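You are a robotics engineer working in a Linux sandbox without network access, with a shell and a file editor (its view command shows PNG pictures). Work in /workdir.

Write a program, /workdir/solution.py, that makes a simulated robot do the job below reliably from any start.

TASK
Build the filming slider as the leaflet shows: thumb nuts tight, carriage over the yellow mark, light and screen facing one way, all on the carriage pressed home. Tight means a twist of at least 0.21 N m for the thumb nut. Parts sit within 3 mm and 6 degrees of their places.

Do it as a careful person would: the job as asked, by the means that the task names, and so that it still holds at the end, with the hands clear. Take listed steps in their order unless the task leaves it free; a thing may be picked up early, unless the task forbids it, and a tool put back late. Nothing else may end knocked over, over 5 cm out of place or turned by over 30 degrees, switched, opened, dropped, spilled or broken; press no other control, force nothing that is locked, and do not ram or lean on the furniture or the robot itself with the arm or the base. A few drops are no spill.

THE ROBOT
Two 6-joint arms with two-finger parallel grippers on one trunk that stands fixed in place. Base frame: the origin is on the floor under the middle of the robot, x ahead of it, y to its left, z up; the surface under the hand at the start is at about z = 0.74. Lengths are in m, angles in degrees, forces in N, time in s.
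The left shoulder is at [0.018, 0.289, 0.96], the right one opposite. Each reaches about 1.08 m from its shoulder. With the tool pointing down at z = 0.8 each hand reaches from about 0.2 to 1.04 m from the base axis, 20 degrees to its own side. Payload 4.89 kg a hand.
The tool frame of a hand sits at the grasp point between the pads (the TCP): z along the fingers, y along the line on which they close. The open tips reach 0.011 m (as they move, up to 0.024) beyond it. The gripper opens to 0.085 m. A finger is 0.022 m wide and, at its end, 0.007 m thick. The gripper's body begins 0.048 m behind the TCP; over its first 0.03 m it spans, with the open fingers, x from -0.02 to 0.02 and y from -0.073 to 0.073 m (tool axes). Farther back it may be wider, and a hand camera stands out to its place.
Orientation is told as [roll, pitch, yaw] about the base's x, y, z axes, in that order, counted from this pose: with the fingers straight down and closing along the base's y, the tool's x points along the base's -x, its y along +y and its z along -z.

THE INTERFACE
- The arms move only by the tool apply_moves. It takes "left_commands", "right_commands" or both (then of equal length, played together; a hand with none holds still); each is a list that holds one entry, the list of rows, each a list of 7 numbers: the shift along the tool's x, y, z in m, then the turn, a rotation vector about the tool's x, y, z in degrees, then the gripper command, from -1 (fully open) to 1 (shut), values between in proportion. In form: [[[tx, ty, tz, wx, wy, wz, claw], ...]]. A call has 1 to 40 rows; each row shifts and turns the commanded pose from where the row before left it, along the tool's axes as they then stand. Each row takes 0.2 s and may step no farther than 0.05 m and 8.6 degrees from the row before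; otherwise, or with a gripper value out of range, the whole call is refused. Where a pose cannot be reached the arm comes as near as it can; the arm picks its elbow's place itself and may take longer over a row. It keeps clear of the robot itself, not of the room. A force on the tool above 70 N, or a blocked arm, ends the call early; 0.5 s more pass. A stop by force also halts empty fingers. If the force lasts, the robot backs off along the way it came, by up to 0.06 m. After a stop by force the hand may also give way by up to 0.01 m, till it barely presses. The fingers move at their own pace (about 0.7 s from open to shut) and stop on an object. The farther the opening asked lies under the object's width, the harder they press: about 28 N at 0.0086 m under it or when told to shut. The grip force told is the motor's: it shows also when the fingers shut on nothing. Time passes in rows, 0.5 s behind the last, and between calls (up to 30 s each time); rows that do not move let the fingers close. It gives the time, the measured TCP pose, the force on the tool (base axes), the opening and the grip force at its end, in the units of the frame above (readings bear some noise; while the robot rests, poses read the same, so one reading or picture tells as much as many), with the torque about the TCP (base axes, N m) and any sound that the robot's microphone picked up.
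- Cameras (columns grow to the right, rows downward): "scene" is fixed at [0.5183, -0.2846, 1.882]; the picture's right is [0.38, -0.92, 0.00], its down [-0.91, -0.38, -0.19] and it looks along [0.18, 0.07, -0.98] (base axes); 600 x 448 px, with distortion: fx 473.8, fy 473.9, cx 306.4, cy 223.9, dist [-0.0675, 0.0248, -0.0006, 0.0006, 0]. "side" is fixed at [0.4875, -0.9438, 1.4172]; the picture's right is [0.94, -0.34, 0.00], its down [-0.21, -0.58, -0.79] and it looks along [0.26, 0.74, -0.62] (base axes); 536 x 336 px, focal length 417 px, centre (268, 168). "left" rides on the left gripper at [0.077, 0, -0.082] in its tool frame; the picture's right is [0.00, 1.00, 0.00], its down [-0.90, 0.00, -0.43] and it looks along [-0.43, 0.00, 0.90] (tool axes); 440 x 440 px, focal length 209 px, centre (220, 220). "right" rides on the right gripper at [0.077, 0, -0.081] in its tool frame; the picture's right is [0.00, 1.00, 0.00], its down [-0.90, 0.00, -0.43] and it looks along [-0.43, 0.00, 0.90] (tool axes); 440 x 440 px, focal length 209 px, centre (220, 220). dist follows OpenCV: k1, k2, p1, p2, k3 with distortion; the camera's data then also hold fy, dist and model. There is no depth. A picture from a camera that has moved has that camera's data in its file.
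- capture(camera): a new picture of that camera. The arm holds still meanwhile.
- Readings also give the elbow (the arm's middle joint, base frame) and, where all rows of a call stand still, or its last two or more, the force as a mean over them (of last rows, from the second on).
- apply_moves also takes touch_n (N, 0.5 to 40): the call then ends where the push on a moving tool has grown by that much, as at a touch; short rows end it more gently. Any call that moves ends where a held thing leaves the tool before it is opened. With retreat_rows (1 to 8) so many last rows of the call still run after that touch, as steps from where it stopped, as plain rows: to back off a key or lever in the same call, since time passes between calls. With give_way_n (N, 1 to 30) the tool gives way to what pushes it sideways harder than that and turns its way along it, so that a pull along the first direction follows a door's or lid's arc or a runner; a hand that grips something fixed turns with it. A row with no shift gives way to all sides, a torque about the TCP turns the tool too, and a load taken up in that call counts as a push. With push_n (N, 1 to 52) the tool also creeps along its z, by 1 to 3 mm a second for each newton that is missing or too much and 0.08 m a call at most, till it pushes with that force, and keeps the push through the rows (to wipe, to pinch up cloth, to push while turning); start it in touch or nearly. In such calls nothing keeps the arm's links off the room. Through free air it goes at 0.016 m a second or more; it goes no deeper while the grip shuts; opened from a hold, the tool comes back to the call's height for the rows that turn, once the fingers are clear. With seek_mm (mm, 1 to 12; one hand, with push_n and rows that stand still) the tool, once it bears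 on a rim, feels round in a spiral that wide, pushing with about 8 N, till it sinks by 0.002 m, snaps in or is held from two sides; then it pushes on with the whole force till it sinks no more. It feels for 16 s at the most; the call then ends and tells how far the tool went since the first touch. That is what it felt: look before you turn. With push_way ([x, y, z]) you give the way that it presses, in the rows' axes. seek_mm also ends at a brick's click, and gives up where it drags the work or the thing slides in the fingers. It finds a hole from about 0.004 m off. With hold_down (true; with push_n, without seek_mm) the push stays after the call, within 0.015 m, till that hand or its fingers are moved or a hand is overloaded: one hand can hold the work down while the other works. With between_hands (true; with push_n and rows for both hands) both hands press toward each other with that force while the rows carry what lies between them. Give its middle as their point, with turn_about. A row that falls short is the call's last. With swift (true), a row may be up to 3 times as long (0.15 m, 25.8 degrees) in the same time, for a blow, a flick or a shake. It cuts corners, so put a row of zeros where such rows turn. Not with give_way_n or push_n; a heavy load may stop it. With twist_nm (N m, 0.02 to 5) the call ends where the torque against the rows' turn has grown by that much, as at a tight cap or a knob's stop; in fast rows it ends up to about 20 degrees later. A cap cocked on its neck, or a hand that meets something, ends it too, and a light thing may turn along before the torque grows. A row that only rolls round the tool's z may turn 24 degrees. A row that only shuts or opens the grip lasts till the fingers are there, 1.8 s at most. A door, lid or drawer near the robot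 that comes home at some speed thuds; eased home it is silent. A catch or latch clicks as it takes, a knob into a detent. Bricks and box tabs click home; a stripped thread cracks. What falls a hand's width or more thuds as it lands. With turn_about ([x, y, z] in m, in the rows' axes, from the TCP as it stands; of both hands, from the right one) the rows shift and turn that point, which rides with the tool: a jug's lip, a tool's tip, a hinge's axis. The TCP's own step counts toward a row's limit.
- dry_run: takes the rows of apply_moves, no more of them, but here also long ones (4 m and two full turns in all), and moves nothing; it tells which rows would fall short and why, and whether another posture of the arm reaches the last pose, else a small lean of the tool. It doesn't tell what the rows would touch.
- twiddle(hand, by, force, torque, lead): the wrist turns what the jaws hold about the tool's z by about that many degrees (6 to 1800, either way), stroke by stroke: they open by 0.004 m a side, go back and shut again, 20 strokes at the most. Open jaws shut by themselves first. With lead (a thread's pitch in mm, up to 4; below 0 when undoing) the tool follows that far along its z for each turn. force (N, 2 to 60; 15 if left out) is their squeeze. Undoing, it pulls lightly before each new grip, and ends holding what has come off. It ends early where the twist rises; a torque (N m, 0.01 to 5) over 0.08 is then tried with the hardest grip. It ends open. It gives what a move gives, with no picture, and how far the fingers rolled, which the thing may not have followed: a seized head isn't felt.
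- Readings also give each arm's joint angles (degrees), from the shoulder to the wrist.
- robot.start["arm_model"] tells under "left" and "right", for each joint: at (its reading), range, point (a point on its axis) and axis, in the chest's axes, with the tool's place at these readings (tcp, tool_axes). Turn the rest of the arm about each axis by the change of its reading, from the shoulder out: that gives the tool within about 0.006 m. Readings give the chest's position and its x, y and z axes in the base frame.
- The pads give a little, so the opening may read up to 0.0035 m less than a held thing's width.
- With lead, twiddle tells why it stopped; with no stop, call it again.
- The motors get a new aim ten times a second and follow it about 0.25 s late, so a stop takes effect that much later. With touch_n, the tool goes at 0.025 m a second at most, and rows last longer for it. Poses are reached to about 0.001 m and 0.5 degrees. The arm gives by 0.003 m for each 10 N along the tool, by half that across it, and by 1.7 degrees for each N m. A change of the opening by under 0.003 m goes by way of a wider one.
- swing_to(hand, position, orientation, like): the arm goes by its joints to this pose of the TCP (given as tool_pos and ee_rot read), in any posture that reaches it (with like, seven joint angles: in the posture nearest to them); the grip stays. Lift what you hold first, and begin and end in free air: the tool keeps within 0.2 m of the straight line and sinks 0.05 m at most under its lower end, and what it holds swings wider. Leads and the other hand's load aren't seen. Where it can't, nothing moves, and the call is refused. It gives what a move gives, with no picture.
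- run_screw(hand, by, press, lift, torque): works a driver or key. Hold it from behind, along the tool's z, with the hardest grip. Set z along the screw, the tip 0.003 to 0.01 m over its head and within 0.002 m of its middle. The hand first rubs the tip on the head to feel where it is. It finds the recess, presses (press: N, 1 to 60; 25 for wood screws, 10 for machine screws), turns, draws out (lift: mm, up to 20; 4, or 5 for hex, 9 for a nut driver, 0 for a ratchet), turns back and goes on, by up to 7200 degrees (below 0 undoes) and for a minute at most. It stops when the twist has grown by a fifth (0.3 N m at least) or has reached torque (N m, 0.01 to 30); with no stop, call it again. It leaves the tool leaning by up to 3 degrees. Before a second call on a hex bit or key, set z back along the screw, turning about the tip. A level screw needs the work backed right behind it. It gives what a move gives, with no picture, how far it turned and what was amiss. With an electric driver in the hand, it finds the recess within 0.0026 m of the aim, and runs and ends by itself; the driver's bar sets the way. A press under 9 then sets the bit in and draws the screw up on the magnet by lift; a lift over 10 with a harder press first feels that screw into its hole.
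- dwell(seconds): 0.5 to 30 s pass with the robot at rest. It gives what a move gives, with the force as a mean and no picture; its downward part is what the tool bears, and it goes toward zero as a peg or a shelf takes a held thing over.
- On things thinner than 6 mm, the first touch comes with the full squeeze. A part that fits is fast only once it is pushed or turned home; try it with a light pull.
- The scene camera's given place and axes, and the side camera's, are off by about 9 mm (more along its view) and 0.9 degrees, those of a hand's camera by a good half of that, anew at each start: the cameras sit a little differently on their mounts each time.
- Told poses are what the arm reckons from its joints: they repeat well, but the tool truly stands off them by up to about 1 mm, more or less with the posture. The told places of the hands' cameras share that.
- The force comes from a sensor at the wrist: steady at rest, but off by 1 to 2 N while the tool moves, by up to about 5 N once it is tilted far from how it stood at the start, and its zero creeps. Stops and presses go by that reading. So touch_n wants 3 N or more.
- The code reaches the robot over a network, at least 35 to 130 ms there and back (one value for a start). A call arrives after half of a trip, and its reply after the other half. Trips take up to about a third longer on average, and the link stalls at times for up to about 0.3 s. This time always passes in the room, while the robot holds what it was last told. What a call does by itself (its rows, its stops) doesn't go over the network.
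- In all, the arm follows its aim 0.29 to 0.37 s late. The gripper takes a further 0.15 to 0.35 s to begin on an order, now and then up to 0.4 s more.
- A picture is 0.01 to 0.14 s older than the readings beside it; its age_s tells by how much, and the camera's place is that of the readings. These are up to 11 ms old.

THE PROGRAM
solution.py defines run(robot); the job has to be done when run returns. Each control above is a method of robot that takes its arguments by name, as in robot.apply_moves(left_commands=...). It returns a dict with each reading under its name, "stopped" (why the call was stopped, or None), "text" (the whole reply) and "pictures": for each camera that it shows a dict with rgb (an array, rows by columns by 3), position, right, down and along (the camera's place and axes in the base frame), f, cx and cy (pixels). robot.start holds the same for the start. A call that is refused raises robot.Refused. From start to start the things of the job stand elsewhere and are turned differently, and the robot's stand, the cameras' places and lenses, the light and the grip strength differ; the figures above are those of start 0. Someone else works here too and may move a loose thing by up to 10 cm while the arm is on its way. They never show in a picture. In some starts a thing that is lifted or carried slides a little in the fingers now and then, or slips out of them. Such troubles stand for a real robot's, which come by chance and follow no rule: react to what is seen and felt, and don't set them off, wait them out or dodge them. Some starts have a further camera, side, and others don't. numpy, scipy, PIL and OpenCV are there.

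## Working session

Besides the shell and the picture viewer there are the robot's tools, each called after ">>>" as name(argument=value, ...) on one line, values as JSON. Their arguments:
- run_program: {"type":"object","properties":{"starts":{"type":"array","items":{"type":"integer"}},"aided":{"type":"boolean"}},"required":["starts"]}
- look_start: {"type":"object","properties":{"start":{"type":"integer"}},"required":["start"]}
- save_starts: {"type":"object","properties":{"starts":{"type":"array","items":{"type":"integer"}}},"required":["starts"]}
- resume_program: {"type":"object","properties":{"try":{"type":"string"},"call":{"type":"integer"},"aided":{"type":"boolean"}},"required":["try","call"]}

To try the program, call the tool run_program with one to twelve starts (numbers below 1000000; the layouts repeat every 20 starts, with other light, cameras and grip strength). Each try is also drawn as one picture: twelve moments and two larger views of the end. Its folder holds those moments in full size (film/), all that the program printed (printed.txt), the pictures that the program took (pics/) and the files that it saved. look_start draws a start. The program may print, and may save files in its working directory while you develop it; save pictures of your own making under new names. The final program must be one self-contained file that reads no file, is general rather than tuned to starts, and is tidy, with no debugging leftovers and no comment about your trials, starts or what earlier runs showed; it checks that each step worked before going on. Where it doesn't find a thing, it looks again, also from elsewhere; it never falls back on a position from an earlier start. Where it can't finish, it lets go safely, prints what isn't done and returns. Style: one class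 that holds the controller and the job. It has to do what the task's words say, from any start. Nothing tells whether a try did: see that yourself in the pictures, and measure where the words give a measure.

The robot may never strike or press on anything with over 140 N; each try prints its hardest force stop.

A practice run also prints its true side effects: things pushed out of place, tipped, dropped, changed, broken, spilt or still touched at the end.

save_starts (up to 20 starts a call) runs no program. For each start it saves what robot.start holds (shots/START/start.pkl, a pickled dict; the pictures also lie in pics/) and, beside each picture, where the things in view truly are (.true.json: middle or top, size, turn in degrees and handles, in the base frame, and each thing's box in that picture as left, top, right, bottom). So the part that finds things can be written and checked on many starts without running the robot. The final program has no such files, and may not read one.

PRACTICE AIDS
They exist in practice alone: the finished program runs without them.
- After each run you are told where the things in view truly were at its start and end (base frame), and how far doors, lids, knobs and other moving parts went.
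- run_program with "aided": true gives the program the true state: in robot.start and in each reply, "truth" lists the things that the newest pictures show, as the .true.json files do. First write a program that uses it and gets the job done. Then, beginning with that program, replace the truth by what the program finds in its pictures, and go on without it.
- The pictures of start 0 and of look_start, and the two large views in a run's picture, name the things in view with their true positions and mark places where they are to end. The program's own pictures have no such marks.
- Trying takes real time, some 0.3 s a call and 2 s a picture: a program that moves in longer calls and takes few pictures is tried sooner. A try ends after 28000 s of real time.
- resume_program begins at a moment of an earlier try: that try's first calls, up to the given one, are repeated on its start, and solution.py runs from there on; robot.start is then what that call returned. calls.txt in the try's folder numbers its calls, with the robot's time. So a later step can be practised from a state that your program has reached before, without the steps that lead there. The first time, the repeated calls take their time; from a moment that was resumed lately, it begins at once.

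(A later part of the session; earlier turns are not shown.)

```bash
cd /workdir && sed -n 1,400p src/e_job.py
```

```text
    # ---- knowing where things are

    def survey(self):
        """Finds the bed, calibrates both cameras on it, and finds the leaflet and the parts."""
        self.things = []
        for ahead, aside in ((0.62, 0.24), (0.74, 0.28), (0.5, 0.3)):
            for hand in HANDS:
                self.fly(hand, hand_pose([ahead, aside * SIDE[hand] - 0.07, self.table + 0.33]))
            far = [self.look(hand) for hand in HANDS]
            rating, self.bed.pose = max([(self.find_bed([view]), self.bed.pose) for view in far],
                                        key=itemgetter(0))
            self.note("bed rating", rating)
            if rating > 0.05:
                break
        else:
            raise RuntimeError("the slider bed was not found")
        self.things, near = [self.bed], []
        for hand in HANDS:
            far += self.overview(hand)
            for distance, yaw, lean in ((0.25, -90 * SIDE[hand], 0), (0.24, 0, 20), (0.22, 90 * SIDE[hand], 0)):
                end = carry(self.bed.pose, [-0.13 * SIDE[hand], 0, 0.012])
                near.append(self.look_at(hand, end, distance, yaw, lean))
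        self.calibrate(far, near)
        leaflet = new_thing("leaflet", leaflet_pose(far, self.bed)[1] @ LEAFLET_SLOPE)
        self.settle(far, leaflet)
        self.things += [leaflet, new_thing("prop", leaflet.pose @ inv(LEAFLET_SLOPE))]
        self.lost = [new_thing(name) for name in KIT]
        self.take_stock(far + near)
        self.things += [new_thing(name) for name in HOLDERS.values()]
        self.place_holders()
        spots = [thing.pose[:3, 3] for thing in self.loose(*KIT)]
        spots += [carry(leaflet.pose, (0.2 * s, 0, 0)) for s in SIDES]
        self.area = cv2.convexHull(np.float32(spots)[:, :2].copy())

    def overview(self, hand):
        """Views of the hand's half of the table."""
        s = SIDE[hand]
        return [self.look_at(hand, self.bed.pose[:3, 3] + offset, distance, yaw, lean)
                for offset, distance, yaw, lean in (((-0.08, 0.33 * s, 0), 0.33, 40 * s, 0),
                                                    ((0.14, 0.3 * s, 0), 0.37, -20 * s, 0),
                                                    ((0.1, 0.05 * s, 0), 0.42, -10 * s, 12))]

    def find_bed(self, views):
        """Looks for the bed anywhere in the views; its y is to point away from the robot."""
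        rating = self.recognise(views, self.bed)
        if rating:
            self.bed.pose = pose(*self.bed.pose[:3, 3], wrap(yaw_of(self.bed.pose) + 90, 180) - 90)
        return rating

    def calibrate(self, far, near):
        """Finds how the cameras sit on the hands, and the table's height."""
        for hand in HANDS:
            self.mounts[hand] = rough_mount([view for view in far + near if view.hand == hand])
        for view in far + near:
            view.camera = view.told @ self.mounts[view.hand]
            view.open = ~grow(silhouette(view, view.gripper, view.tool), 5)
        self.find_bed(far[:2])
        fit_mounts(far, self.bed, self.mounts, (6, 5, 4, 3, 3))
        fit_mounts(far + near, self.bed, self.mounts, (5, 4, 3, 3, 2, 2, 2) * 2)
        self.table = self.bed.pose[2, 3]
        self.note("calibrated", [edge_match(view, self.bed, [])[0] for view in far + near])
        if min(agreement([view for view in near if view.hand == hand], self.bed, []) for hand in HANDS) < 0.5:
            raise RuntimeError("the cameras could not be calibrated")

    def take_stock(self, views):
        """Finds all things whose place is not known; for those that the views do not show, looks again."""
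        for thing in sorted(self.lost, key=lambda thing: KIT.index(thing.name)):
            if thing.pose is not None:
                self.hunt(views, thing)
            elif self.recognise(views, thing) < 0.3:
                views = views + [self.look_at(hand, self.bed.pose[:3, 3] + (x, 0.45 * SIDE[hand], 0), 0.4,
                                              60 * SIDE[hand]) for hand in HANDS for x in (-0.12, 0.15)]
                if self.recognise(views, thing) < 0.3:
                    raise RuntimeError("the %s was not found" % thing.name)
            self.note("found", thing.name, self.rating(views, thing))
            self.lost = [other for other in self.lost if other is not thing]
            self.things.append(thing)
            if thing.name in PALE_SIDE and self.stands(thing) and facing(views, thing, self.things) < 0:
                thing.pose = thing.pose @ pose(yaw=180)

    def hunt(self, views, thing):
        """Looks for a thing that has fallen or been moved: all over the table, then closely and in any pose."""
        last, step = thing.pose, self.next_step()
        guesses = [last]
        if self.recognise(views, thing, self.rests(thing, FACES)) > 0.12:
            guesses.insert(0, thing.pose)
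        self.note("hunt", thing.name, self.rating(views, thing) if len(guesses) > 1 else 0, thing.pose[:3, 3], last[:3, 3])
        spots = [np.r_[carry(T, thing.shape.middle)[:2], self.table + 0.02] for T in guesses]
        spots.append((spots[-1] + self.bed.pose[:3, 3]) / 2)
        if step and step.name == thing.name and norm((last - step.goal)[:2, 3]) < 0.03:
            guesses += [shifted(step.goal, z=step.travel * share) for share in (0, 0.5, 1)]
            spots.insert(0, carry(step.goal, thing.shape.middle))
        for spot in spots:
            hand, thing.pose = HANDS[int(spot[1] < 0)], last
            heading = self.posture(hand, hand_pose(spot)).heading + 25 * (self.mishaps % 3 - 1)
            close = [self.look_at(hand, spot, 0.24, heading + yaw, lean)
                     for yaw, lean in ((-110, 0), (0, 15), (110, 0))]
            self.locate(close, thing, guesses + fallen_poses(close, thing, self.things, self.table, spot), last)
            self.note("located", self.rating(close, thing), agreement(close, thing, self.things), carry(thing.pose, thing.shape.middle), thing.pose[2, :3], heights(thing.shape, thing.pose).min() - self.table)
            if self.borne_out(close, thing):
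                return
        thing.pose = last
        raise RuntimeError("the %s was not found again" % thing.name)

    def find_again(self, thing):
        self.forget(thing)
        self.take_stock([])

    def place_holders(self):
        """Puts the rack and the stand where the parts that they hold are."""
        for name, holder in HOLDERS.items():
            poses = [thing.pose for thing in self.loose(name)
                     if self.stands(thing) and thing.pose[2, 3] > self.table + HOLDER_HEIGHT / 2]
            if len(poses) == KIT.count(name):
                self.loose(holder)[0].pose = pose(*np.mean(poses, 0)[:2, 3], self.table, yaw_of(poses[0]))

    def review(self):
        """Looks over the whole table again, and finds what has moved."""
        views = [view for hand in HANDS for view in self.overview(hand)]
        self.restack()
        fit(views, self.built, self.things, (4, 4, 0), (0, 0, 2), self.bed.pose)
        self.note("review bed", agreement(views, self.bed, self.things))
        if agreement(views, self.bed, self.things) < 0.4:
            everything, self.things = self.things, [thing for thing in self.things if not thing.support]
            self.find_bed(views)
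            self.things = everything
        self.restack()
        for thing in self.loose(*KIT):
            self.settle(views, thing)
            self.note("review", thing.name, self.rating(views, thing))
            if self.rating(views, thing) < 0.3 and not self.borne_out(views, thing):
                self.forget(thing)
        self.take_stock(views)
        self.place_holders()

    def loose(self, *names):
        return [thing for thing in self.things if thing.name in names and not thing.support]

    def stands(self, thing):
        """Whether a thing is upright on the table or in its holder."""
        return tilt_of(thing.pose) < 0.5 and thing.pose[2, 3] < self.table + HOLDER_HEIGHT + MM

    def restack(self):
        """Puts the slider's parts, as known, back on their places on the level bed."""
        self.bed.pose = pose(*self.bed.pose[:2, 3], self.table, yaw_of(self.bed.pose))
        for thing in self.built[1:]:
            thing.pose = thing.support.pose @ thing.place

    def part(self, name):
        return next((thing for thing in self.built if thing.name == name), None)

    def next_step(self):
        """The leaflet's step that is due, or None."""
        for name, under, at, travel in STEPS[len(self.built) - 1:]:
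            support, place = self.part(under), pose(*MM * np.array(at))
            return Record(name=name, support=support, place=place, goal=support.pose @ place, travel=travel * MM)
        return None

    def gauge(self, view, support):
        """Fits the slider as a whole, then what rides on the rails, then the support alone."""
        self.restack()
        before = self.bed.pose  # DEV
        fit([view], self.built, self.things, (2, 2, 0.6), (0.1, 0.1, 0.7), self.bed.pose)
        self.note("bed", untwist(inv(before) @ self.bed.pose), edge_match(view, self.bed, self.things))
        carriage = self.part("carriage")
        if carriage:
            tower = [thing for thing in self.built[1:] if thing is carriage or thing.support is not self.bed]
            fit([view], tower, self.things, (3, 0.4, 0.3), (0.3, 0.2, 0.4), carriage.pose)
            carriage.place[0, 3] = (inv(self.bed.pose) @ carriage.pose)[0, 3]
            self.note("tower", untwist(inv(self.bed.pose) @ carriage.pose))
        if support.support:
            before = support.pose  # DEV
            fit([view], [support], self.things, (0.5, 0.5, 0.2), (0.2, 0.2, 0.6), support.pose, (3, 2, 2))
            self.note("support", untwist(inv(before) @ support.pose), edge_match(view, support, self.things))
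        shares, counts = np.transpose([edge_match(view, thing, self.things) for thing in self.built])
        self.note("gauge", shares @ counts / counts.sum())
        if shares @ counts < 0.4 * counts.sum():
            raise RuntimeError("the slider is not where it was")

    # ---- choosing a hand and a grip

    @staticmethod
    def overtop(shape, at, T, opening):
        """How far the tool has to rise from T for its fingers to be above a shape at a pose."""
        return heights(shape, at).max() - heights(gripper_shape(round(opening / MM)), T).min() + 0.01

    def practicable(self, at, grasp):
        """Whether a grasp on a thing at a pose leaves the hand upright enough and above the table."""
        T = at @ grasp.pose
        if T[2, 2] > -0.37 or abs(T[2, 1]) > 0.57:
            return False
        return min(heights(body, T).min() - room for body, room in
                   ((HAND_BODY, 0.006), (gripper_shape(round(grasp.width / MM)), 0.001))) > self.table

    def strain(self, hand, thing, at, grasp, rise=None):
        """How awkward it is to hold the thing at a pose and to rise from there; infinite if it cannot be done."""
        if not self.practicable(at, grasp):
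            return np.inf
        T, opening = at @ grasp.pose, grasp.width + GAP
        rise = rise or max(self.overtop(thing.shape, at, T, grasp.width), 0.035) + 0.005
        if not (self.reaches(hand, T) and self.reaches(hand, shifted(T, z=rise))) or self.misses(hand, T) > 1:
            return np.inf
        way = [shifted(T, z=z) for z in np.linspace(0, rise, 4)]
        if not all(self.clear(hand, step, opening, 0.001, [thing]) for step in way):
            return np.inf
        if any(touching(body, step, thing.shape, at, room) for step in way
               for body, room in ((HAND_BODY, 0.012), (gripper_shape(round(opening / MM)), 0))):
            return np.inf
        posture = self.posture(hand, way[-1])
        cramped = not self.clear(hand, T, opening, 0.007, [thing])
        return (5 * cramped + np.abs(hand_angles(T)[1:]).sum() / 2 + (posture.roll / 70) ** 2
                + 8 * ramp(posture.spare, 0.08, 0) + abs(posture.heading) / 30 + 20 * self.misses(hand, T))

    def holds(self, thing, at, grasps, rise=None, among=None):
        """For each hand and key, the easiest grasp on the thing at a pose, with its cost."""
        best = {}
        for grasp, hand in product(grasps, HANDS):
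            if among is None or (hand, grasp.key) in among:
                cost = grasp.cost + self.strain(hand, thing, at, grasp, rise)
                if cost < best.get((hand, grasp.key), (np.inf,))[0]:
                    best[hand, grasp.key] = cost, grasp
        return best

    @staticmethod
    def plan(thing, taking, leaving):
        """The best of the holds that serve at both ends of a way, or None."""
        plans = [Record(thing=thing, hand=key[0], grasp=leaving[key][1], cost=cost + leaving[key][0],
                        turn=grasp.pose @ inv(leaving[key][1].pose))
                 for key, (cost, grasp) in taking.items() if key in leaving]
        return min(plans, key=lambda plan: plan.cost, default=None)

    def on_table(self, spot):
        """Whether a point is within the part of the table on which the kit was laid out."""
        return cv2.pointPolygonTest(self.area, tuple(map(float, spot[:2])), False) > 0

    def free_places(self, thing, near, rest):
        """Poses on the bare table for a thing that lies as rest tells, those closest to a point first."""
        corners = self.area[:, 0]
        spots = np.mgrid[corners[:, 0].min():corners[:, 0].max():0.03, corners[:, 1].min():corners[:, 1].max():0.03]
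        for spot in sorted(spots.reshape(2, -1).T, key=lambda spot: norm(spot - near[:2])):
            if self.on_table(spot):
                for yaw in range(0, (thing.period or 1) if tilt_of(rest) < 1 else 360, 45):
                    at = pose(*spot, 0, yaw) @ rest
                    if not any(touching(thing.shape, at, other.shape, other.pose, 0.018)
                               for other in self.things if other is not thing):
                        yield at

    def grasps_for(self, thing, rests):
        """The spare grasps with which a thing can be set down in one of some rests."""
        grasps = spare_grasps(thing.name)
        keys = {grasp.key for grasp in grasps for rest in rests if self.practicable(rest, grasp)}
        return [grasp for grasp in grasps if grasp.key in keys]

    def stop_over(self, thing, near, suits, rest=None, grasps=None):
        """Takes a thing to a free place on the table that suits, and tells whether there was a way to."""
        rest = self.rests(thing, FACES)[0] if rest is None else rest
        grasps = self.grasps_for(thing, [rest]) if grasps is None else grasps
        taking = dict(sorted(self.holds(thing, thing.pose, grasps).items(), key=lambda item: item[1][0])[:40])
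        for at in islice(self.free_places(thing, near, rest), 900 * bool(taking)):
            plan = suits(at) and self.plan(thing, taking, self.holds(thing, at, grasps, among=taking))
            if plan:
                self.note("RELAY", thing.name, plan.hand, hand_angles(thing.pose @ plan.turn @ plan.grasp.pose), hand_angles(at @ plan.grasp.pose), plan.grasp.key, plan.grasp.cost, at[:2, 3], at[2, :3])
                self.pick(plan)
                self.put_down(plan.hand, at)
                return True
        return False

    def turn_over(self, thing):
        """Makes one move that brings a fallen thing nearer to standing, and tells whether there was one.

        It is stood on its underside, or else on one of its ends, or else laid down where there is more room.
        """
        def leads_on(grasps, at):
            return any(self.strain(hand, thing, at, grasp) < 36 for grasp, hand in product(grasps, HANDS))

        middle = carry(thing.pose, thing.shape.middle)
        upright, *ends = self.rests(thing, FACES[[0, 1, 2] if KINDS[thing.name].grips[0].yaw == 0 else [0, 3, 4]])
        as_it_is = shifted(thing.pose, *-middle[:2], self.table - heights(thing.shape, thing.pose).min())
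        same = levelled(thing.shape, as_it_is, self.table)
        return (self.stop_over(thing, middle, lambda at: True)
                or any(self.stop_over(thing, middle, partial(leads_on, self.grasps_for(thing, onward)[::3]), rest)
                       for rest, onward in [(end, [upright]) for end in ends] + [(same, [upright, *ends])])
                or self.stop_over(thing, middle, lambda at: True, as_it_is, level_grasps(thing)))

    def drag_plan(self, thing):
        """A hand, its pose with the fingertips on top of a thing, and the shift that leaves most room round that."""
        points = carry(thing.pose, np.vstack([thing.shape.points, thing.shape.probes]))
        length = thing.pose[:3, np.argmax((thing.shape.high - thing.shape.low) * norm(thing.pose[:2, :3], axis=0))]
        yaw = np.arctan2(length[1], length[0]) / DEG
        grasps = [grasp for grasp in spare_grasps(thing.name) if self.practicable(thing.pose, grasp)]

        def room(hand, shift):
            return sum(self.clear(hand, shifted(thing.pose @ grasp.pose, *shift), grasp.width + GAP, margin, [thing])
                       for grasp in grasps[::len(grasps) // 16 + 1] for margin in (0.001, 0.003, 0.006))

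        def open_way(hand, T, shift):
            way = np.linspace(0, shift, 2 + int(norm(shift) / 0.01))
            return (all(self.reaches(hand, at) and self.clear(hand, at, DRAG_OPENING, 0.001, [thing])
                        for step in way for at in (shifted(T, *step), shifted(T, *step + (0, 0, 0.05))))
                    and not any(touching(thing.shape, shifted(thing.pose, *step), other.shape, other.pose, -0.0005)
                                for step in way[1:] for other in self.things if other is not thing))

        middle = carry(thing.pose, thing.shape.middle)
        shifts = [carry(pose(yaw=yaw + turn), (far * MM, 0, 0))
                  for far in (15, 20, 24, 30, 40, 60, 80) for turn in range(0, 360, 30)]
        shifts = [shift for shift in shifts if self.on_table(middle + shift)]
        for hand, along, flip in product(HANDS[::1 if middle[1] > 0 else -1], (0, -0.5, 0.5), (0, 180)):
            spot = middle + along * thing.shape.radius * length
            spot[2] = points[norm((points - spot)[:, :2], axis=1) < 0.022, 2].max(initial=self.table)
            T = hand_pose(spot, yaw + flip) @ pose(z=-fingertip(DRAG_OPENING))
            shift = max(filter(partial(open_way, hand, T), shifts), key=partial(room, hand), default=None)
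            if shift is not None and room(hand, shift) > room(hand, np.zeros(3)):
                return hand, T, shift
        return None

    def drag_clear(self, thing):
        """Draws a hemmed-in thing over the table into the open, and tells whether there was a way to."""
        plan = self.drag_plan(thing)
        if plan:
            hand, T, shift = plan
            self.note("DRAG", thing.name, hand, T[:3, 3], hand_angles(T), shift)
            self.set_opening(hand, DRAG_OPENING)
            self.travel(hand, shifted(T, z=0.05))
            self.move(hand, shifted(T, z=0.008), step=0.008, rest=2)
            self.sink(hand, 0.016, 0.001, 3.5)
            self.play(hand, self.rows(hand, [shifted(self.tool(hand), *shift)], 0.002), push_n=5)
            self.grip(hand, DRAG_OPENING + 0.007)
            self.move(hand, self.drawn_in(hand, shifted(self.tool(hand), z=0.08)), step=0.005)
            thing.pose = shifted(thing.pose, *shift)
            self.missed = {hand: [] for hand in HANDS}
            self.find_again(thing)
        return bool(plan)

    def set_upright(self, thing):
        """Brings a fallen thing back onto its underside, on the table, and looks at it after each move."""
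        for _ in range(5):
            if self.stands(thing):
                break
            if self.turn_over(thing):
                self.find_again(thing)
            elif not self.drag_clear(thing):
                break
        if not self.stands(thing):
            raise RuntimeError("the %s cannot be set upright" % thing.name)

    def make_room(self):
        """Moves the parts that the slider would keep the hands from once it has grown tall."""
        tower = new_thing("tower", self.bed.pose)

        def handy(thing, at):
            self.things.append(tower)
            holds = self.holds(thing, at, fitting_grasps(thing.name))
            self.things.pop()
            return bool(holds)

        for thing in self.loose("bar", "light", "microphone", "windscreen"):
            if not handy(thing, thing.pose):
                self.stop_over(thing, carry(self.bed.pose, [0, -0.15, 0]), partial(handy, thing))

    def fitting_plan(self, name, goal, rise):
        """A plan that takes a loose part of that name to the goal; moves it or a neighbour first if need be."""
        things, grasps = self.loose(name), fitting_grasps(name)

        def direct(thing, at, limit=np.inf):
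            plan = self.plan(thing, self.holds(thing, at, grasps, among=leaving), leaving)
            return plan if plan and plan.cost < limit else None

        for _ in range(6):
            leaving = self.holds(things[0], goal, grasps, rise)
            plans = [direct(thing, thing.pose) for thing in things]
            if any(plans):
                return min(filter(None, plans), key=lambda plan: plan.cost)
            least = 2 * min((cost for cost, _ in leaving.values()), default=0)
            moves = [(thing, (thing.pose + goal)[:3, 3] / 2, partial(direct, thing, limit=least + more))
                     for more in (6, 25) for thing in things if leaving]
            spot = (things[0].pose if leaving else goal)[:3, 3]
            moves += [(other, other.pose[:3, 3], lambda at: norm(at[:3, 3] - spot) > 0.2)
                      for other in sorted(self.loose(*KIT), key=lambda other: norm(other.pose[:3, 3] - spot))
                      if other.name not in (name, *HOLDERS) and norm(other.pose[:3, 3] - spot) < 0.17]
            if not (any(self.stop_over(*move) for move in moves) or leaving and any(map(self.drag_clear, things))):
                break
        raise RuntimeError("no hand can take the %s to its place" % name)

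    # ---- taking a part

    def sight(self, view, thing):
        """Fits a loose thing's pose in a view."""
        self.settle([view], thing, 0.004)
        self.note("sight", thing.name, self.rating([view], thing), edge_match(view, thing, self.things))
        if self.rating([view], thing) < 0.15:
            raise RuntimeError("the %s is not where it was" % thing.name)

    def pick(self, plan):
        """Takes a thing from the table and lifts it."""
        hand, thing, grasp = plan.hand, plan.thing, plan.grasp
        thing.pose = thing.pose @ plan.turn

        def above(height):
            return shifted(thing.pose @ grasp.pose, z=height)
```

```bash
cd /workdir && sed -n 400,790p src/e_job.py
```

```text
        if thing.name in ("rail", *PALE_SIDE) and self.stands(thing):
            heading = self.posture(hand, above(0)).heading
            view = self.look_at(hand, carry(thing.pose, thing.shape.middle), 0.28,
                                heading + wrap(yaw_of(thing.pose) + 90 - heading, 180))
            lengthwise = [(s * far * MM, 0, 0, 0, 0, 0) for far in range(8, 41, 8) for s in SIDES]
            best_fit([view], thing, self.things, lengthwise * (thing.name == "rail"), (5, 5, 0), (0, 0, 6))
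            self.sight(view, thing)
            self.note("facing", thing.name in PALE_SIDE and facing([view], thing, self.things))
            if thing.name in PALE_SIDE and facing([view], thing, self.things) < -0.25:
                thing.pose = thing.pose @ pose(yaw=180)
                raise RuntimeError("the %s faces the other way" % thing.name)
        over = self.overtop(thing.shape, thing.pose, above(0), grasp.width)
        self.set_opening(hand, FULL_OPENING)
        self.travel(hand, self.drawn_in(hand, above(over + 0.06)))
        self.sight(self.look(hand), thing)
        self.set_opening(hand, grasp.width + GAP)
        self.move(hand, above(over), step=0.015, rest=2)
        self.sight(self.look(hand), thing)
        self.move(hand, above(over - 0.005))
        if self.move(hand, above(0), step=0.005, touch_n=7):
            self.missed[hand].append(above(0))
            raise RuntimeError("the fingers met something beside the %s" % thing.name)
        self.move(hand, above(0))
        self.grip(hand, grasp.width - 0.005 if thing.name == "windscreen" else 0)
        if not -0.004 < self.opening(hand) - grasp.width < 0.003:
            raise RuntimeError("the fingers did not close on the %s" % thing.name)
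        before = thing.pose  # DEV
        thing.pose = shifted(thing.pose, *(-self.tool(hand)[:3, 1] * (inv(self.tool(hand)) @ above(0))[1, 3]))
        view = self.look(hand)
        self.settle([view], thing)
        self.note("match", edge_match(view, thing, self.things))
        self.note("grasped", self.opening(hand), untwist(inv(before) @ thing.pose), untwist(inv(self.tool(hand) @ inv(grasp.pose)) @ thing.pose))
        seat = inv(self.tool(hand)) @ thing.pose
        self.held[hand] = Record(thing=thing, seat=seat, first_seat=seat, grasp=grasp, origin=thing.pose,
                                 width=self.opening(hand), trace=traced(view, thing, self.things))
        if self.move(hand, shifted(self.tool(hand), z=0.035), step=0.008):
            raise RuntimeError("the %s did not come up" % thing.name)

    def check_hold(self, hand, view):
        """Finds whether the held part sits as last seen or as it was taken, has sunk in the fingers, or has turned."""
        held, tool = self.held[hand], self.tool(hand)
        others = [thing for thing in self.things if thing is not held.thing]
        pads = hand_pose(carry(tool, [0, 0, fingertip(held.grasp.width) - 0.005]), hand_angles(tool)[0])
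        sunk = [np.r_[0, 0, z * MM, 0, 0, 0] for z in np.arange(2, 24, 2.5)]
        tipped = [np.r_[x * MM, 0, z * MM, 0, tilt * DEG, 0] for z in (0, 3, 6)
                  for x, tilt in ((-3, 0), (3, 0), (0, -4), (0, 4), (0, -10), (0, 10))]
        best = (-1, None)
        for seat, kicks, shift, turn, doubt in ((held.seat, [], 0.1, 0.1, 0), (held.first_seat, [], 0.1, 0.1, 0.015),
                                                (held.seat, sunk, (0.15, 0.15, 3), 0.15, 0.03),
                                                (held.seat, tipped, (2, 0.3, 3), (0.3, 3, 0.3), 0.2)):
            trace = Record(shape=held.trace, pose=tool @ seat)
            score = best_fit([view], trace, others, kicks, shift, turn, pads, (3, 3, 2, 2))
            self.note("hold", score, untwist(inv(pads) @ trace.pose @ inv(held.seat) @ inv(tool) @ pads))
            doubt += 5 * norm((trace.pose - tool @ seat)[:3, 3])
            if score - doubt > best[0]:
                best = (score - doubt, trace.pose)
                self.note("SLID" if kicks else "held", doubt)
            if score > 0.85:
                break
        held.seat = inv(tool) @ best[1]
        self.follow()

    def let_go(self, hand):
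        """Opens the fingers and rises clear of what they held."""
        held, self.held[hand] = self.held[hand], None
        self.grip(hand, held.grasp.width + GAP)
        rise = self.overtop(held.thing.shape, held.thing.pose, self.tool(hand), held.grasp.width) + 0.005
        self.move(hand, shifted(self.tool(hand), z=rise), step=0.01)
        if self.clear(hand, self.tool(hand), FULL_OPENING, 0.002):
            self.set_opening(hand, FULL_OPENING)
        self.move(hand, self.drawn_in(hand, shifted(self.tool(hand), z=0.04)), step=0.01)

    def put_down(self, hand, at):
        """Sets the held thing down, by touch."""
        held = self.held[hand]

        def above(height):
            return shifted(at @ inv(held.seat), z=height)

        self.travel(hand, self.drawn_in(hand, above(0.05)))
        self.check_hold(hand, self.look(hand))
        self.move(hand, above(0.025), step=0.005, rest=2)
        self.move(hand, above(0.02), step=0.003, rest=1)
        self.sink(hand, 0.026, 0.001, 3.5)
        if held.thing.name == "phone" and held.thing.pose[2, 3] > at[2, 3] + 0.008:
            self.feel_round(hand)
        self.note("put down", untwist(inv(at) @ held.thing.pose))
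        held.thing.pose = shifted(at, *(held.thing.pose - at)[:2, 3])
        self.let_go(hand)

    # ---- putting a part on

    def sink(self, hand, depth, step, force):
        """Lowers the hand by the depth, or till it pushes with the force."""
        return self.move(hand, shifted(self.tool(hand), z=-depth), step=step, touch_n=force)

    def push(self, hand):
        return self.state[hand + "_contact_force"][2]

    def line_up(self, hand, support, place, height):
        """Looks at the held part and its support, and brings the part just over the height above its place.

        Tells whether it got there without touching anything.
        """
        held = self.held[hand]

        def above(gap):
            return shifted(support.pose @ place @ inv(held.seat), z=height + gap)

        for gap in (0.024, 0.008):
            if self.tool(hand)[2, 3] > above(gap)[2, 3] or gap < 0.01:
                if self.move(hand, above(gap), step=0.004, rest=2, touch_n=5):
                    return False
                view = self.look(hand)
                self.check_hold(hand, view)
                self.gauge(view, support)
                self.note("hover", untwist(inv(support.pose @ place) @ held.thing.pose))
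        for gap in (0.005, 0.004, 0.003, 0.002):
            step = untwist(inv(self.tool(hand)) @ above(gap))
            gain = 1 if norm(step[:2]) > 0.0015 else 0.6
            if self.move(hand, self.tool(hand) @ twist(step * (gain, gain, 1, 0.6, 0.6, 0.6)), step=0.002, rest=1,
                         touch_n=5):
                return False
            self.note("near", untwist(inv(support.pose @ place) @ held.thing.pose))
            if norm((inv(support.pose @ place) @ held.thing.pose)[:2, 3]) < 0.0004:
                break
        return True

    def bear_down(self, hand, limit, idle, home):
        """Steps down till the part is home, bears the limit or is found to slide freely."""
        height = self.tool(hand)[2, 3]
        for _ in range(14):
            if home() or self.push(hand) - idle > limit or self.tool(hand)[2, 3] < height - 0.004:
                break
            self.move(hand, shifted(self.tool(hand), z=-limit / 12000), rest=2)

    def feel_round(self, hand):
        """Searches in a small spiral, pushing lightly, for the way down; tells whether the hand sank."""
        height = self.tool(hand)[2, 3]
        self.play(hand, self.still(hand, 3), push_n=9, seek_mm=3, push_way=[float(-c) for c in self.tool(hand)[2, :3]])
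        return height - self.tool(hand)[2, 3] > 0.0015

    def put_on(self, hand, step):
        """Brings the held part over its place and slides it home by touch; where it catches, tries beside that."""
        held, heard, sturdy = self.held[hand], len(self.sounds), step.support is self.bed

        def left():
            return (inv(step.support.pose @ step.place) @ held.thing.pose)[2, 3]

        def home():
            if step.name in LATCHING:
                return "snap" in self.sounds[heard:]
            return self.push(hand) - idle > 1.5 and left() < SLACK.get(step.name, 0.002)

        self.travel(hand, self.drawn_in(hand, shifted(step.goal @ inv(held.seat), z=step.travel + 0.035)))
        height, idle = step.travel, self.push(hand)
        for attempt, nudge in enumerate(NUDGES[:6] if sturdy else NUDGES):
            if self.line_up(hand, step.support, step.place @ pose(*nudge), height):
                idle = self.push(hand)
            for _ in range(6):
                if home():
                    break
                if left() < 0.025 or not self.sink(hand, left() - 0.008, 0.0015, 4):
                    if left() > 0.002:
                        self.sink(hand, left() - 0.0015, 0.0005, 3.5)
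                self.note("down", untwist(inv(step.support.pose @ step.place) @ held.thing.pose), self.sounds[heard:])
                self.bear_down(hand, 10 if sturdy else min(5.5 + attempt, 8), idle, home)
                self.note("pressed", home(), self.push(hand) - idle, untwist(inv(step.support.pose @ step.place) @ held.thing.pose), self.sounds[heard:])
                if not home() and self.push(hand) - idle > 3 and not (sturdy and self.feel_round(hand)):
                    break
            if home():
                return
            self.note("CAUGHT", untwist(inv(step.support.pose @ step.place) @ held.thing.pose), self.sounds[heard:])
            height = float(np.clip(left(), 0, step.travel))
            self.move(hand, shifted(self.tool(hand), z=0.008), step=0.002)
        raise RuntimeError("the %s does not go on" % step.name)

    def tighten(self, hand, step):
        """Turns the held nut down its stud till it is tight; takes it off again if it binds on the way."""
        held, self.held[hand] = self.held[hand], None
        lowest = step.goal @ inv(held.seat)
        for torque in NUT_TORQUES:
            stop = self.act("twiddle", hand=hand, by=1800, force=15, torque=torque, lead=1.0)["stopped"] or ""
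            if stop:
                break
            x, y, z = (lowest - self.tool(hand))[:3, 3]
            self.move(hand, shifted(self.tool(hand), x, y, max(z, 0)), step=0.002)
        view, held.thing.pose = self.look(hand), step.goal
        self.gauge(view, self.bed)
        held.thing.pose = shifted(self.bed.pose @ step.place, z=0.002)
        kicks = [(0, 0, z * MM, 0, 0, 0) for z in (-3, 3, 6)]
        best_fit([view], held.thing, self.things, kicks, (0.5, 0.5, 3), 0)
        self.note("tight", stop, untwist(inv(self.bed.pose @ step.place) @ held.thing.pose))
        if held.thing.pose[2, 3] < step.goal[2, 3] + 0.003 and (not stop or "rose to the torque" in stop):
            held.thing.tight = bool(stop)
            self.held[hand] = held
            return
        for _ in range(7):
            self.act("twiddle", hand=hand, by=-1800, force=25, lead=-1.0)
            if self.opening(hand) < held.width + 0.002:
                self.set_opening(hand, 0)
                self.held[hand] = held
                break
        raise RuntimeError("the nut did not come tight")

    def count_in(self, thing, step):
        """Takes a part to be a piece of the slider."""
        thing.support, thing.place = step.support, step.place
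        self.built.append(thing)

    def inspect(self, hand, thing, step):
        """Checks in a picture that a part sits in its place, and counts it in if it does."""
        view = self.look(hand)
        self.count_in(thing, step)
        try:
            self.gauge(view, step.support)
            fit([view], [thing], self.things, 2, 2, thing.pose)
            self.note("placed", thing.name, untwist(inv(step.support.pose @ step.place) @ thing.pose), edge_match(view, thing, self.things))
            if not sits_at(thing, step.support.pose @ step.place) or edge_match(view, thing, self.things)[0] < 0.3:
                raise RuntimeError("the %s does not sit in its place" % thing.name)
        except RuntimeError:
            if not thing.tight:
                thing.support = None
                self.forget(self.built.pop())
                raise
        self.restack()

    def take_step(self):
        """Does the leaflet's next step."""
        step = self.next_step()
        for thing in self.loose(step.name):
            if sits_at(thing, step.goal):
                self.count_in(thing, step)
                return
        for thing in self.loose(*KIT):
            self.set_upright(thing)
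        if step.name == "cradle":
            self.make_room()
        plan = self.fitting_plan(step.name, step.goal, step.travel + 0.025)
        self.note("STEP", step.name, plan.hand, hand_angles(plan.thing.pose @ plan.turn @ plan.grasp.pose), plan.cost)
        self.pick(plan)
        heard = len(self.sounds)
        self.put_on(plan.hand, step)
        if step.name == "nut":
            self.tighten(plan.hand, step)
        self.let_go(plan.hand)
        plan.thing.popped = "pop" in self.sounds[heard:]
        self.inspect(plan.hand, plan.thing, step)

    # ---- the whole job

    def unlatched(self):
        """How many of the joints on the carriage have not snapped home, or have popped open since."""
        return len(LATCHING) - self.sounds.count("snap") + self.sounds.count("pop")

    def off_mark(self):
        """How far along the rails the carriage is from the yellow mark."""
        return self.part("carriage").place[0, 3]

    def press_home(self, thing):
        """Takes hold of a built part, draws it and the carriage to the mark, and presses it till it snaps."""
        def open_way(hand, grasp):
            way = [thing.pose @ grasp.pose @ pose(z=-back) for back in (0, 0.02, 0.04, 0.08)]
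            return all(self.reaches(hand, T) and self.clear(hand, T, grasp.width + 0.016, 0.001, [thing]) for T in way)

        def cost(option):
            hand, grasp = option
            T = thing.pose @ grasp.pose
            return grasp.cost + 20 * abs(grasp.pose[1, 1]) + self.posture(hand, T).roll / 10 + 20 * T[2, 2]

        options = product(HANDS, [grasp for grasp in spare_grasps(thing.name) if self.practicable(thing.pose, grasp)])
        hand, grasp = next((option for option in sorted(options, key=cost) if open_way(*option)), (None, None))
        if not hand:
            return
        self.note("REGRIP", thing.name, hand, hand_angles(thing.pose @ grasp.pose), grasp.key, grasp.cost)
        self.set_opening(hand, FULL_OPENING)
        self.travel(hand, thing.pose @ grasp.pose @ pose(z=-0.08))
        self.gauge(self.look(hand), thing)
        self.set_opening(hand, grasp.width + 0.016)
        self.move(hand, thing.pose @ grasp.pose @ pose(z=-0.04), step=0.01, rest=2)
        if self.move(hand, thing.pose @ grasp.pose, step=0.004, touch_n=6):
            raise RuntimeError("the fingers met something beside the %s" % thing.name)
        self.move(hand, thing.pose @ grasp.pose)
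        idle, unlatched = self.push(hand), self.unlatched()
        self.grip(hand, grasp.width - 0.005 if thing.name == "windscreen" else 0)
        if abs(self.off_mark()) > MM:
            self.move(hand, shifted(thing.pose @ grasp.pose, *-self.off_mark() * self.bed.pose[:3, 0]), step=0.001)
        self.bear_down(hand, 4, idle, lambda: self.unlatched() < max(unlatched, 1))
        self.note("regripped", self.unlatched(), self.push(hand) - idle)
        self.grip(hand, grasp.width + 0.016)
        self.move(hand, self.tool(hand) @ pose(z=-0.08), step=0.01)
        self.gauge(self.look(hand), thing)

    def faults(self):
        """Looks at the slider from the front and tells what is amiss."""
        middle = carry(self.part("cradle").pose, [0, 0, 0.03])
        view = self.look_at(HANDS[int(middle[1] < 0)], middle, 0.26, yaw_of(self.bed.pose) + 90, 42)
        self.gauge(view, self.bed)
        self.note("final", self.off_mark(), [facing([view], self.part(name), self.things) for name in PALE_SIDE], [edge_match(view, thing, self.things)[0] for thing in self.built])
        checks = {"the carriage is not over the mark": abs(self.off_mark()) > 0.0025,
                  "a part on the carriage is not pressed home": self.unlatched() > 0,
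                  "a nut is not tight": not all(thing.tight for thing in self.built if thing.name == "nut"),
                  "light and screen do not face one way":
                      np.prod([facing([view], self.part(name), self.things) for name in PALE_SIDE]) < -0.1}
        return [fault for fault, found in checks.items() if found]

    def finish(self):
        """Checks the built slider, and puts right what can be."""
        riser, *upper = map(self.part, LATCHING)
        for _ in range(3):
            for thing in (riser, *sorted(upper, key=lambda thing: not thing.popped), riser):
                if self.unlatched() > 0:
                    self.press_home(thing)
            faults = self.faults()
            if abs(self.off_mark()) > 0.0015:
                self.press_home(riser)
                faults = self.faults()
            if not faults:
                break
        return faults

    def free_hands(self):
        """Takes the hands out from among the things, and puts back what they hold."""
        for hand in HANDS:
            if self.held[hand]:
                self.move(hand, self.drawn_in(hand, shifted(self.tool(hand), z=0.09)), step=0.005)
                self.put_down(hand, self.held[hand].origin)
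            elif not self.clear(hand, self.tool(hand), FULL_OPENING, 0.022):
                opening = min(self.opening(hand) + GAP, FULL_OPENING)
                self.grip(hand, opening)
                ways = [[self.drawn_in(hand, shifted(self.tool(hand), *far * way)) for far in (0.02, 0.04, 0.06, 0.08)]
                        for way in (np.array([0, 0, 1]), -self.tool(hand)[:3, 2])]
                way = max(ways, key=lambda way: sum(self.clear(hand, T, opening, 0) for T in way))
                self.move(hand, *way, step=0.01)
            self.grip(hand, FULL_OPENING)

    def persist(self, work):
        """Does a piece of work; after a mishap, frees the hands, looks round and tries again."""
        self.missed = {hand: [] for hand in HANDS}
        for attempt in range(ATTEMPTS):
            try:
                if attempt:
                    self.free_hands()
                    if self.area is not None:
                        self.review()
                return work()
            except (*TROUBLES, self.robot.Refused) as mishap:
                print("Mishap:", mishap)
                self.mishaps += 1
                self.note("MISHAP", mishap, "" if isinstance(mishap, RuntimeError) else __import__("traceback").format_exc())
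                self.checkpoint()
        raise RuntimeError("gave up after %d attempts" % ATTEMPTS)

    def withdraw(self):
        """Leaves both hands empty, open and clear of the work."""
        for hand in HANDS:
            try:
                self.free_hands()
                self.fly(hand, self.home(hand))
            except (*TROUBLES, self.robot.Refused) as mishap:
                print("Mishap:", mishap)
                held, self.held[hand] = self.held[hand], None
                if held:
                    self.sink(hand, self.tool(hand)[2, 3] - self.table, 0.004, 4)
                self.grip(hand, FULL_OPENING)
                self.move(hand, shifted(self.tool(hand), z=0.15), step=0.01, touch_n=10)

    def build(self):
        """Does the whole job and tells how it went."""
        try:
            self.persist(self.survey)
            while self.next_step():
                self.checkpoint()
                self.persist(self.take_step)
            self.checkpoint()
            faults = self.persist(self.finish)
        except RuntimeError as reason:
            missing = [name for name, *_ in STEPS[len(self.built) - 1:]]
            faults = [str(reason), "still to put on: " + ", ".join(missing) if missing else "the last check is missing"]
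        self.withdraw()
        print("Not done: " + "; ".join(faults) if faults else "The slider is built.")
```

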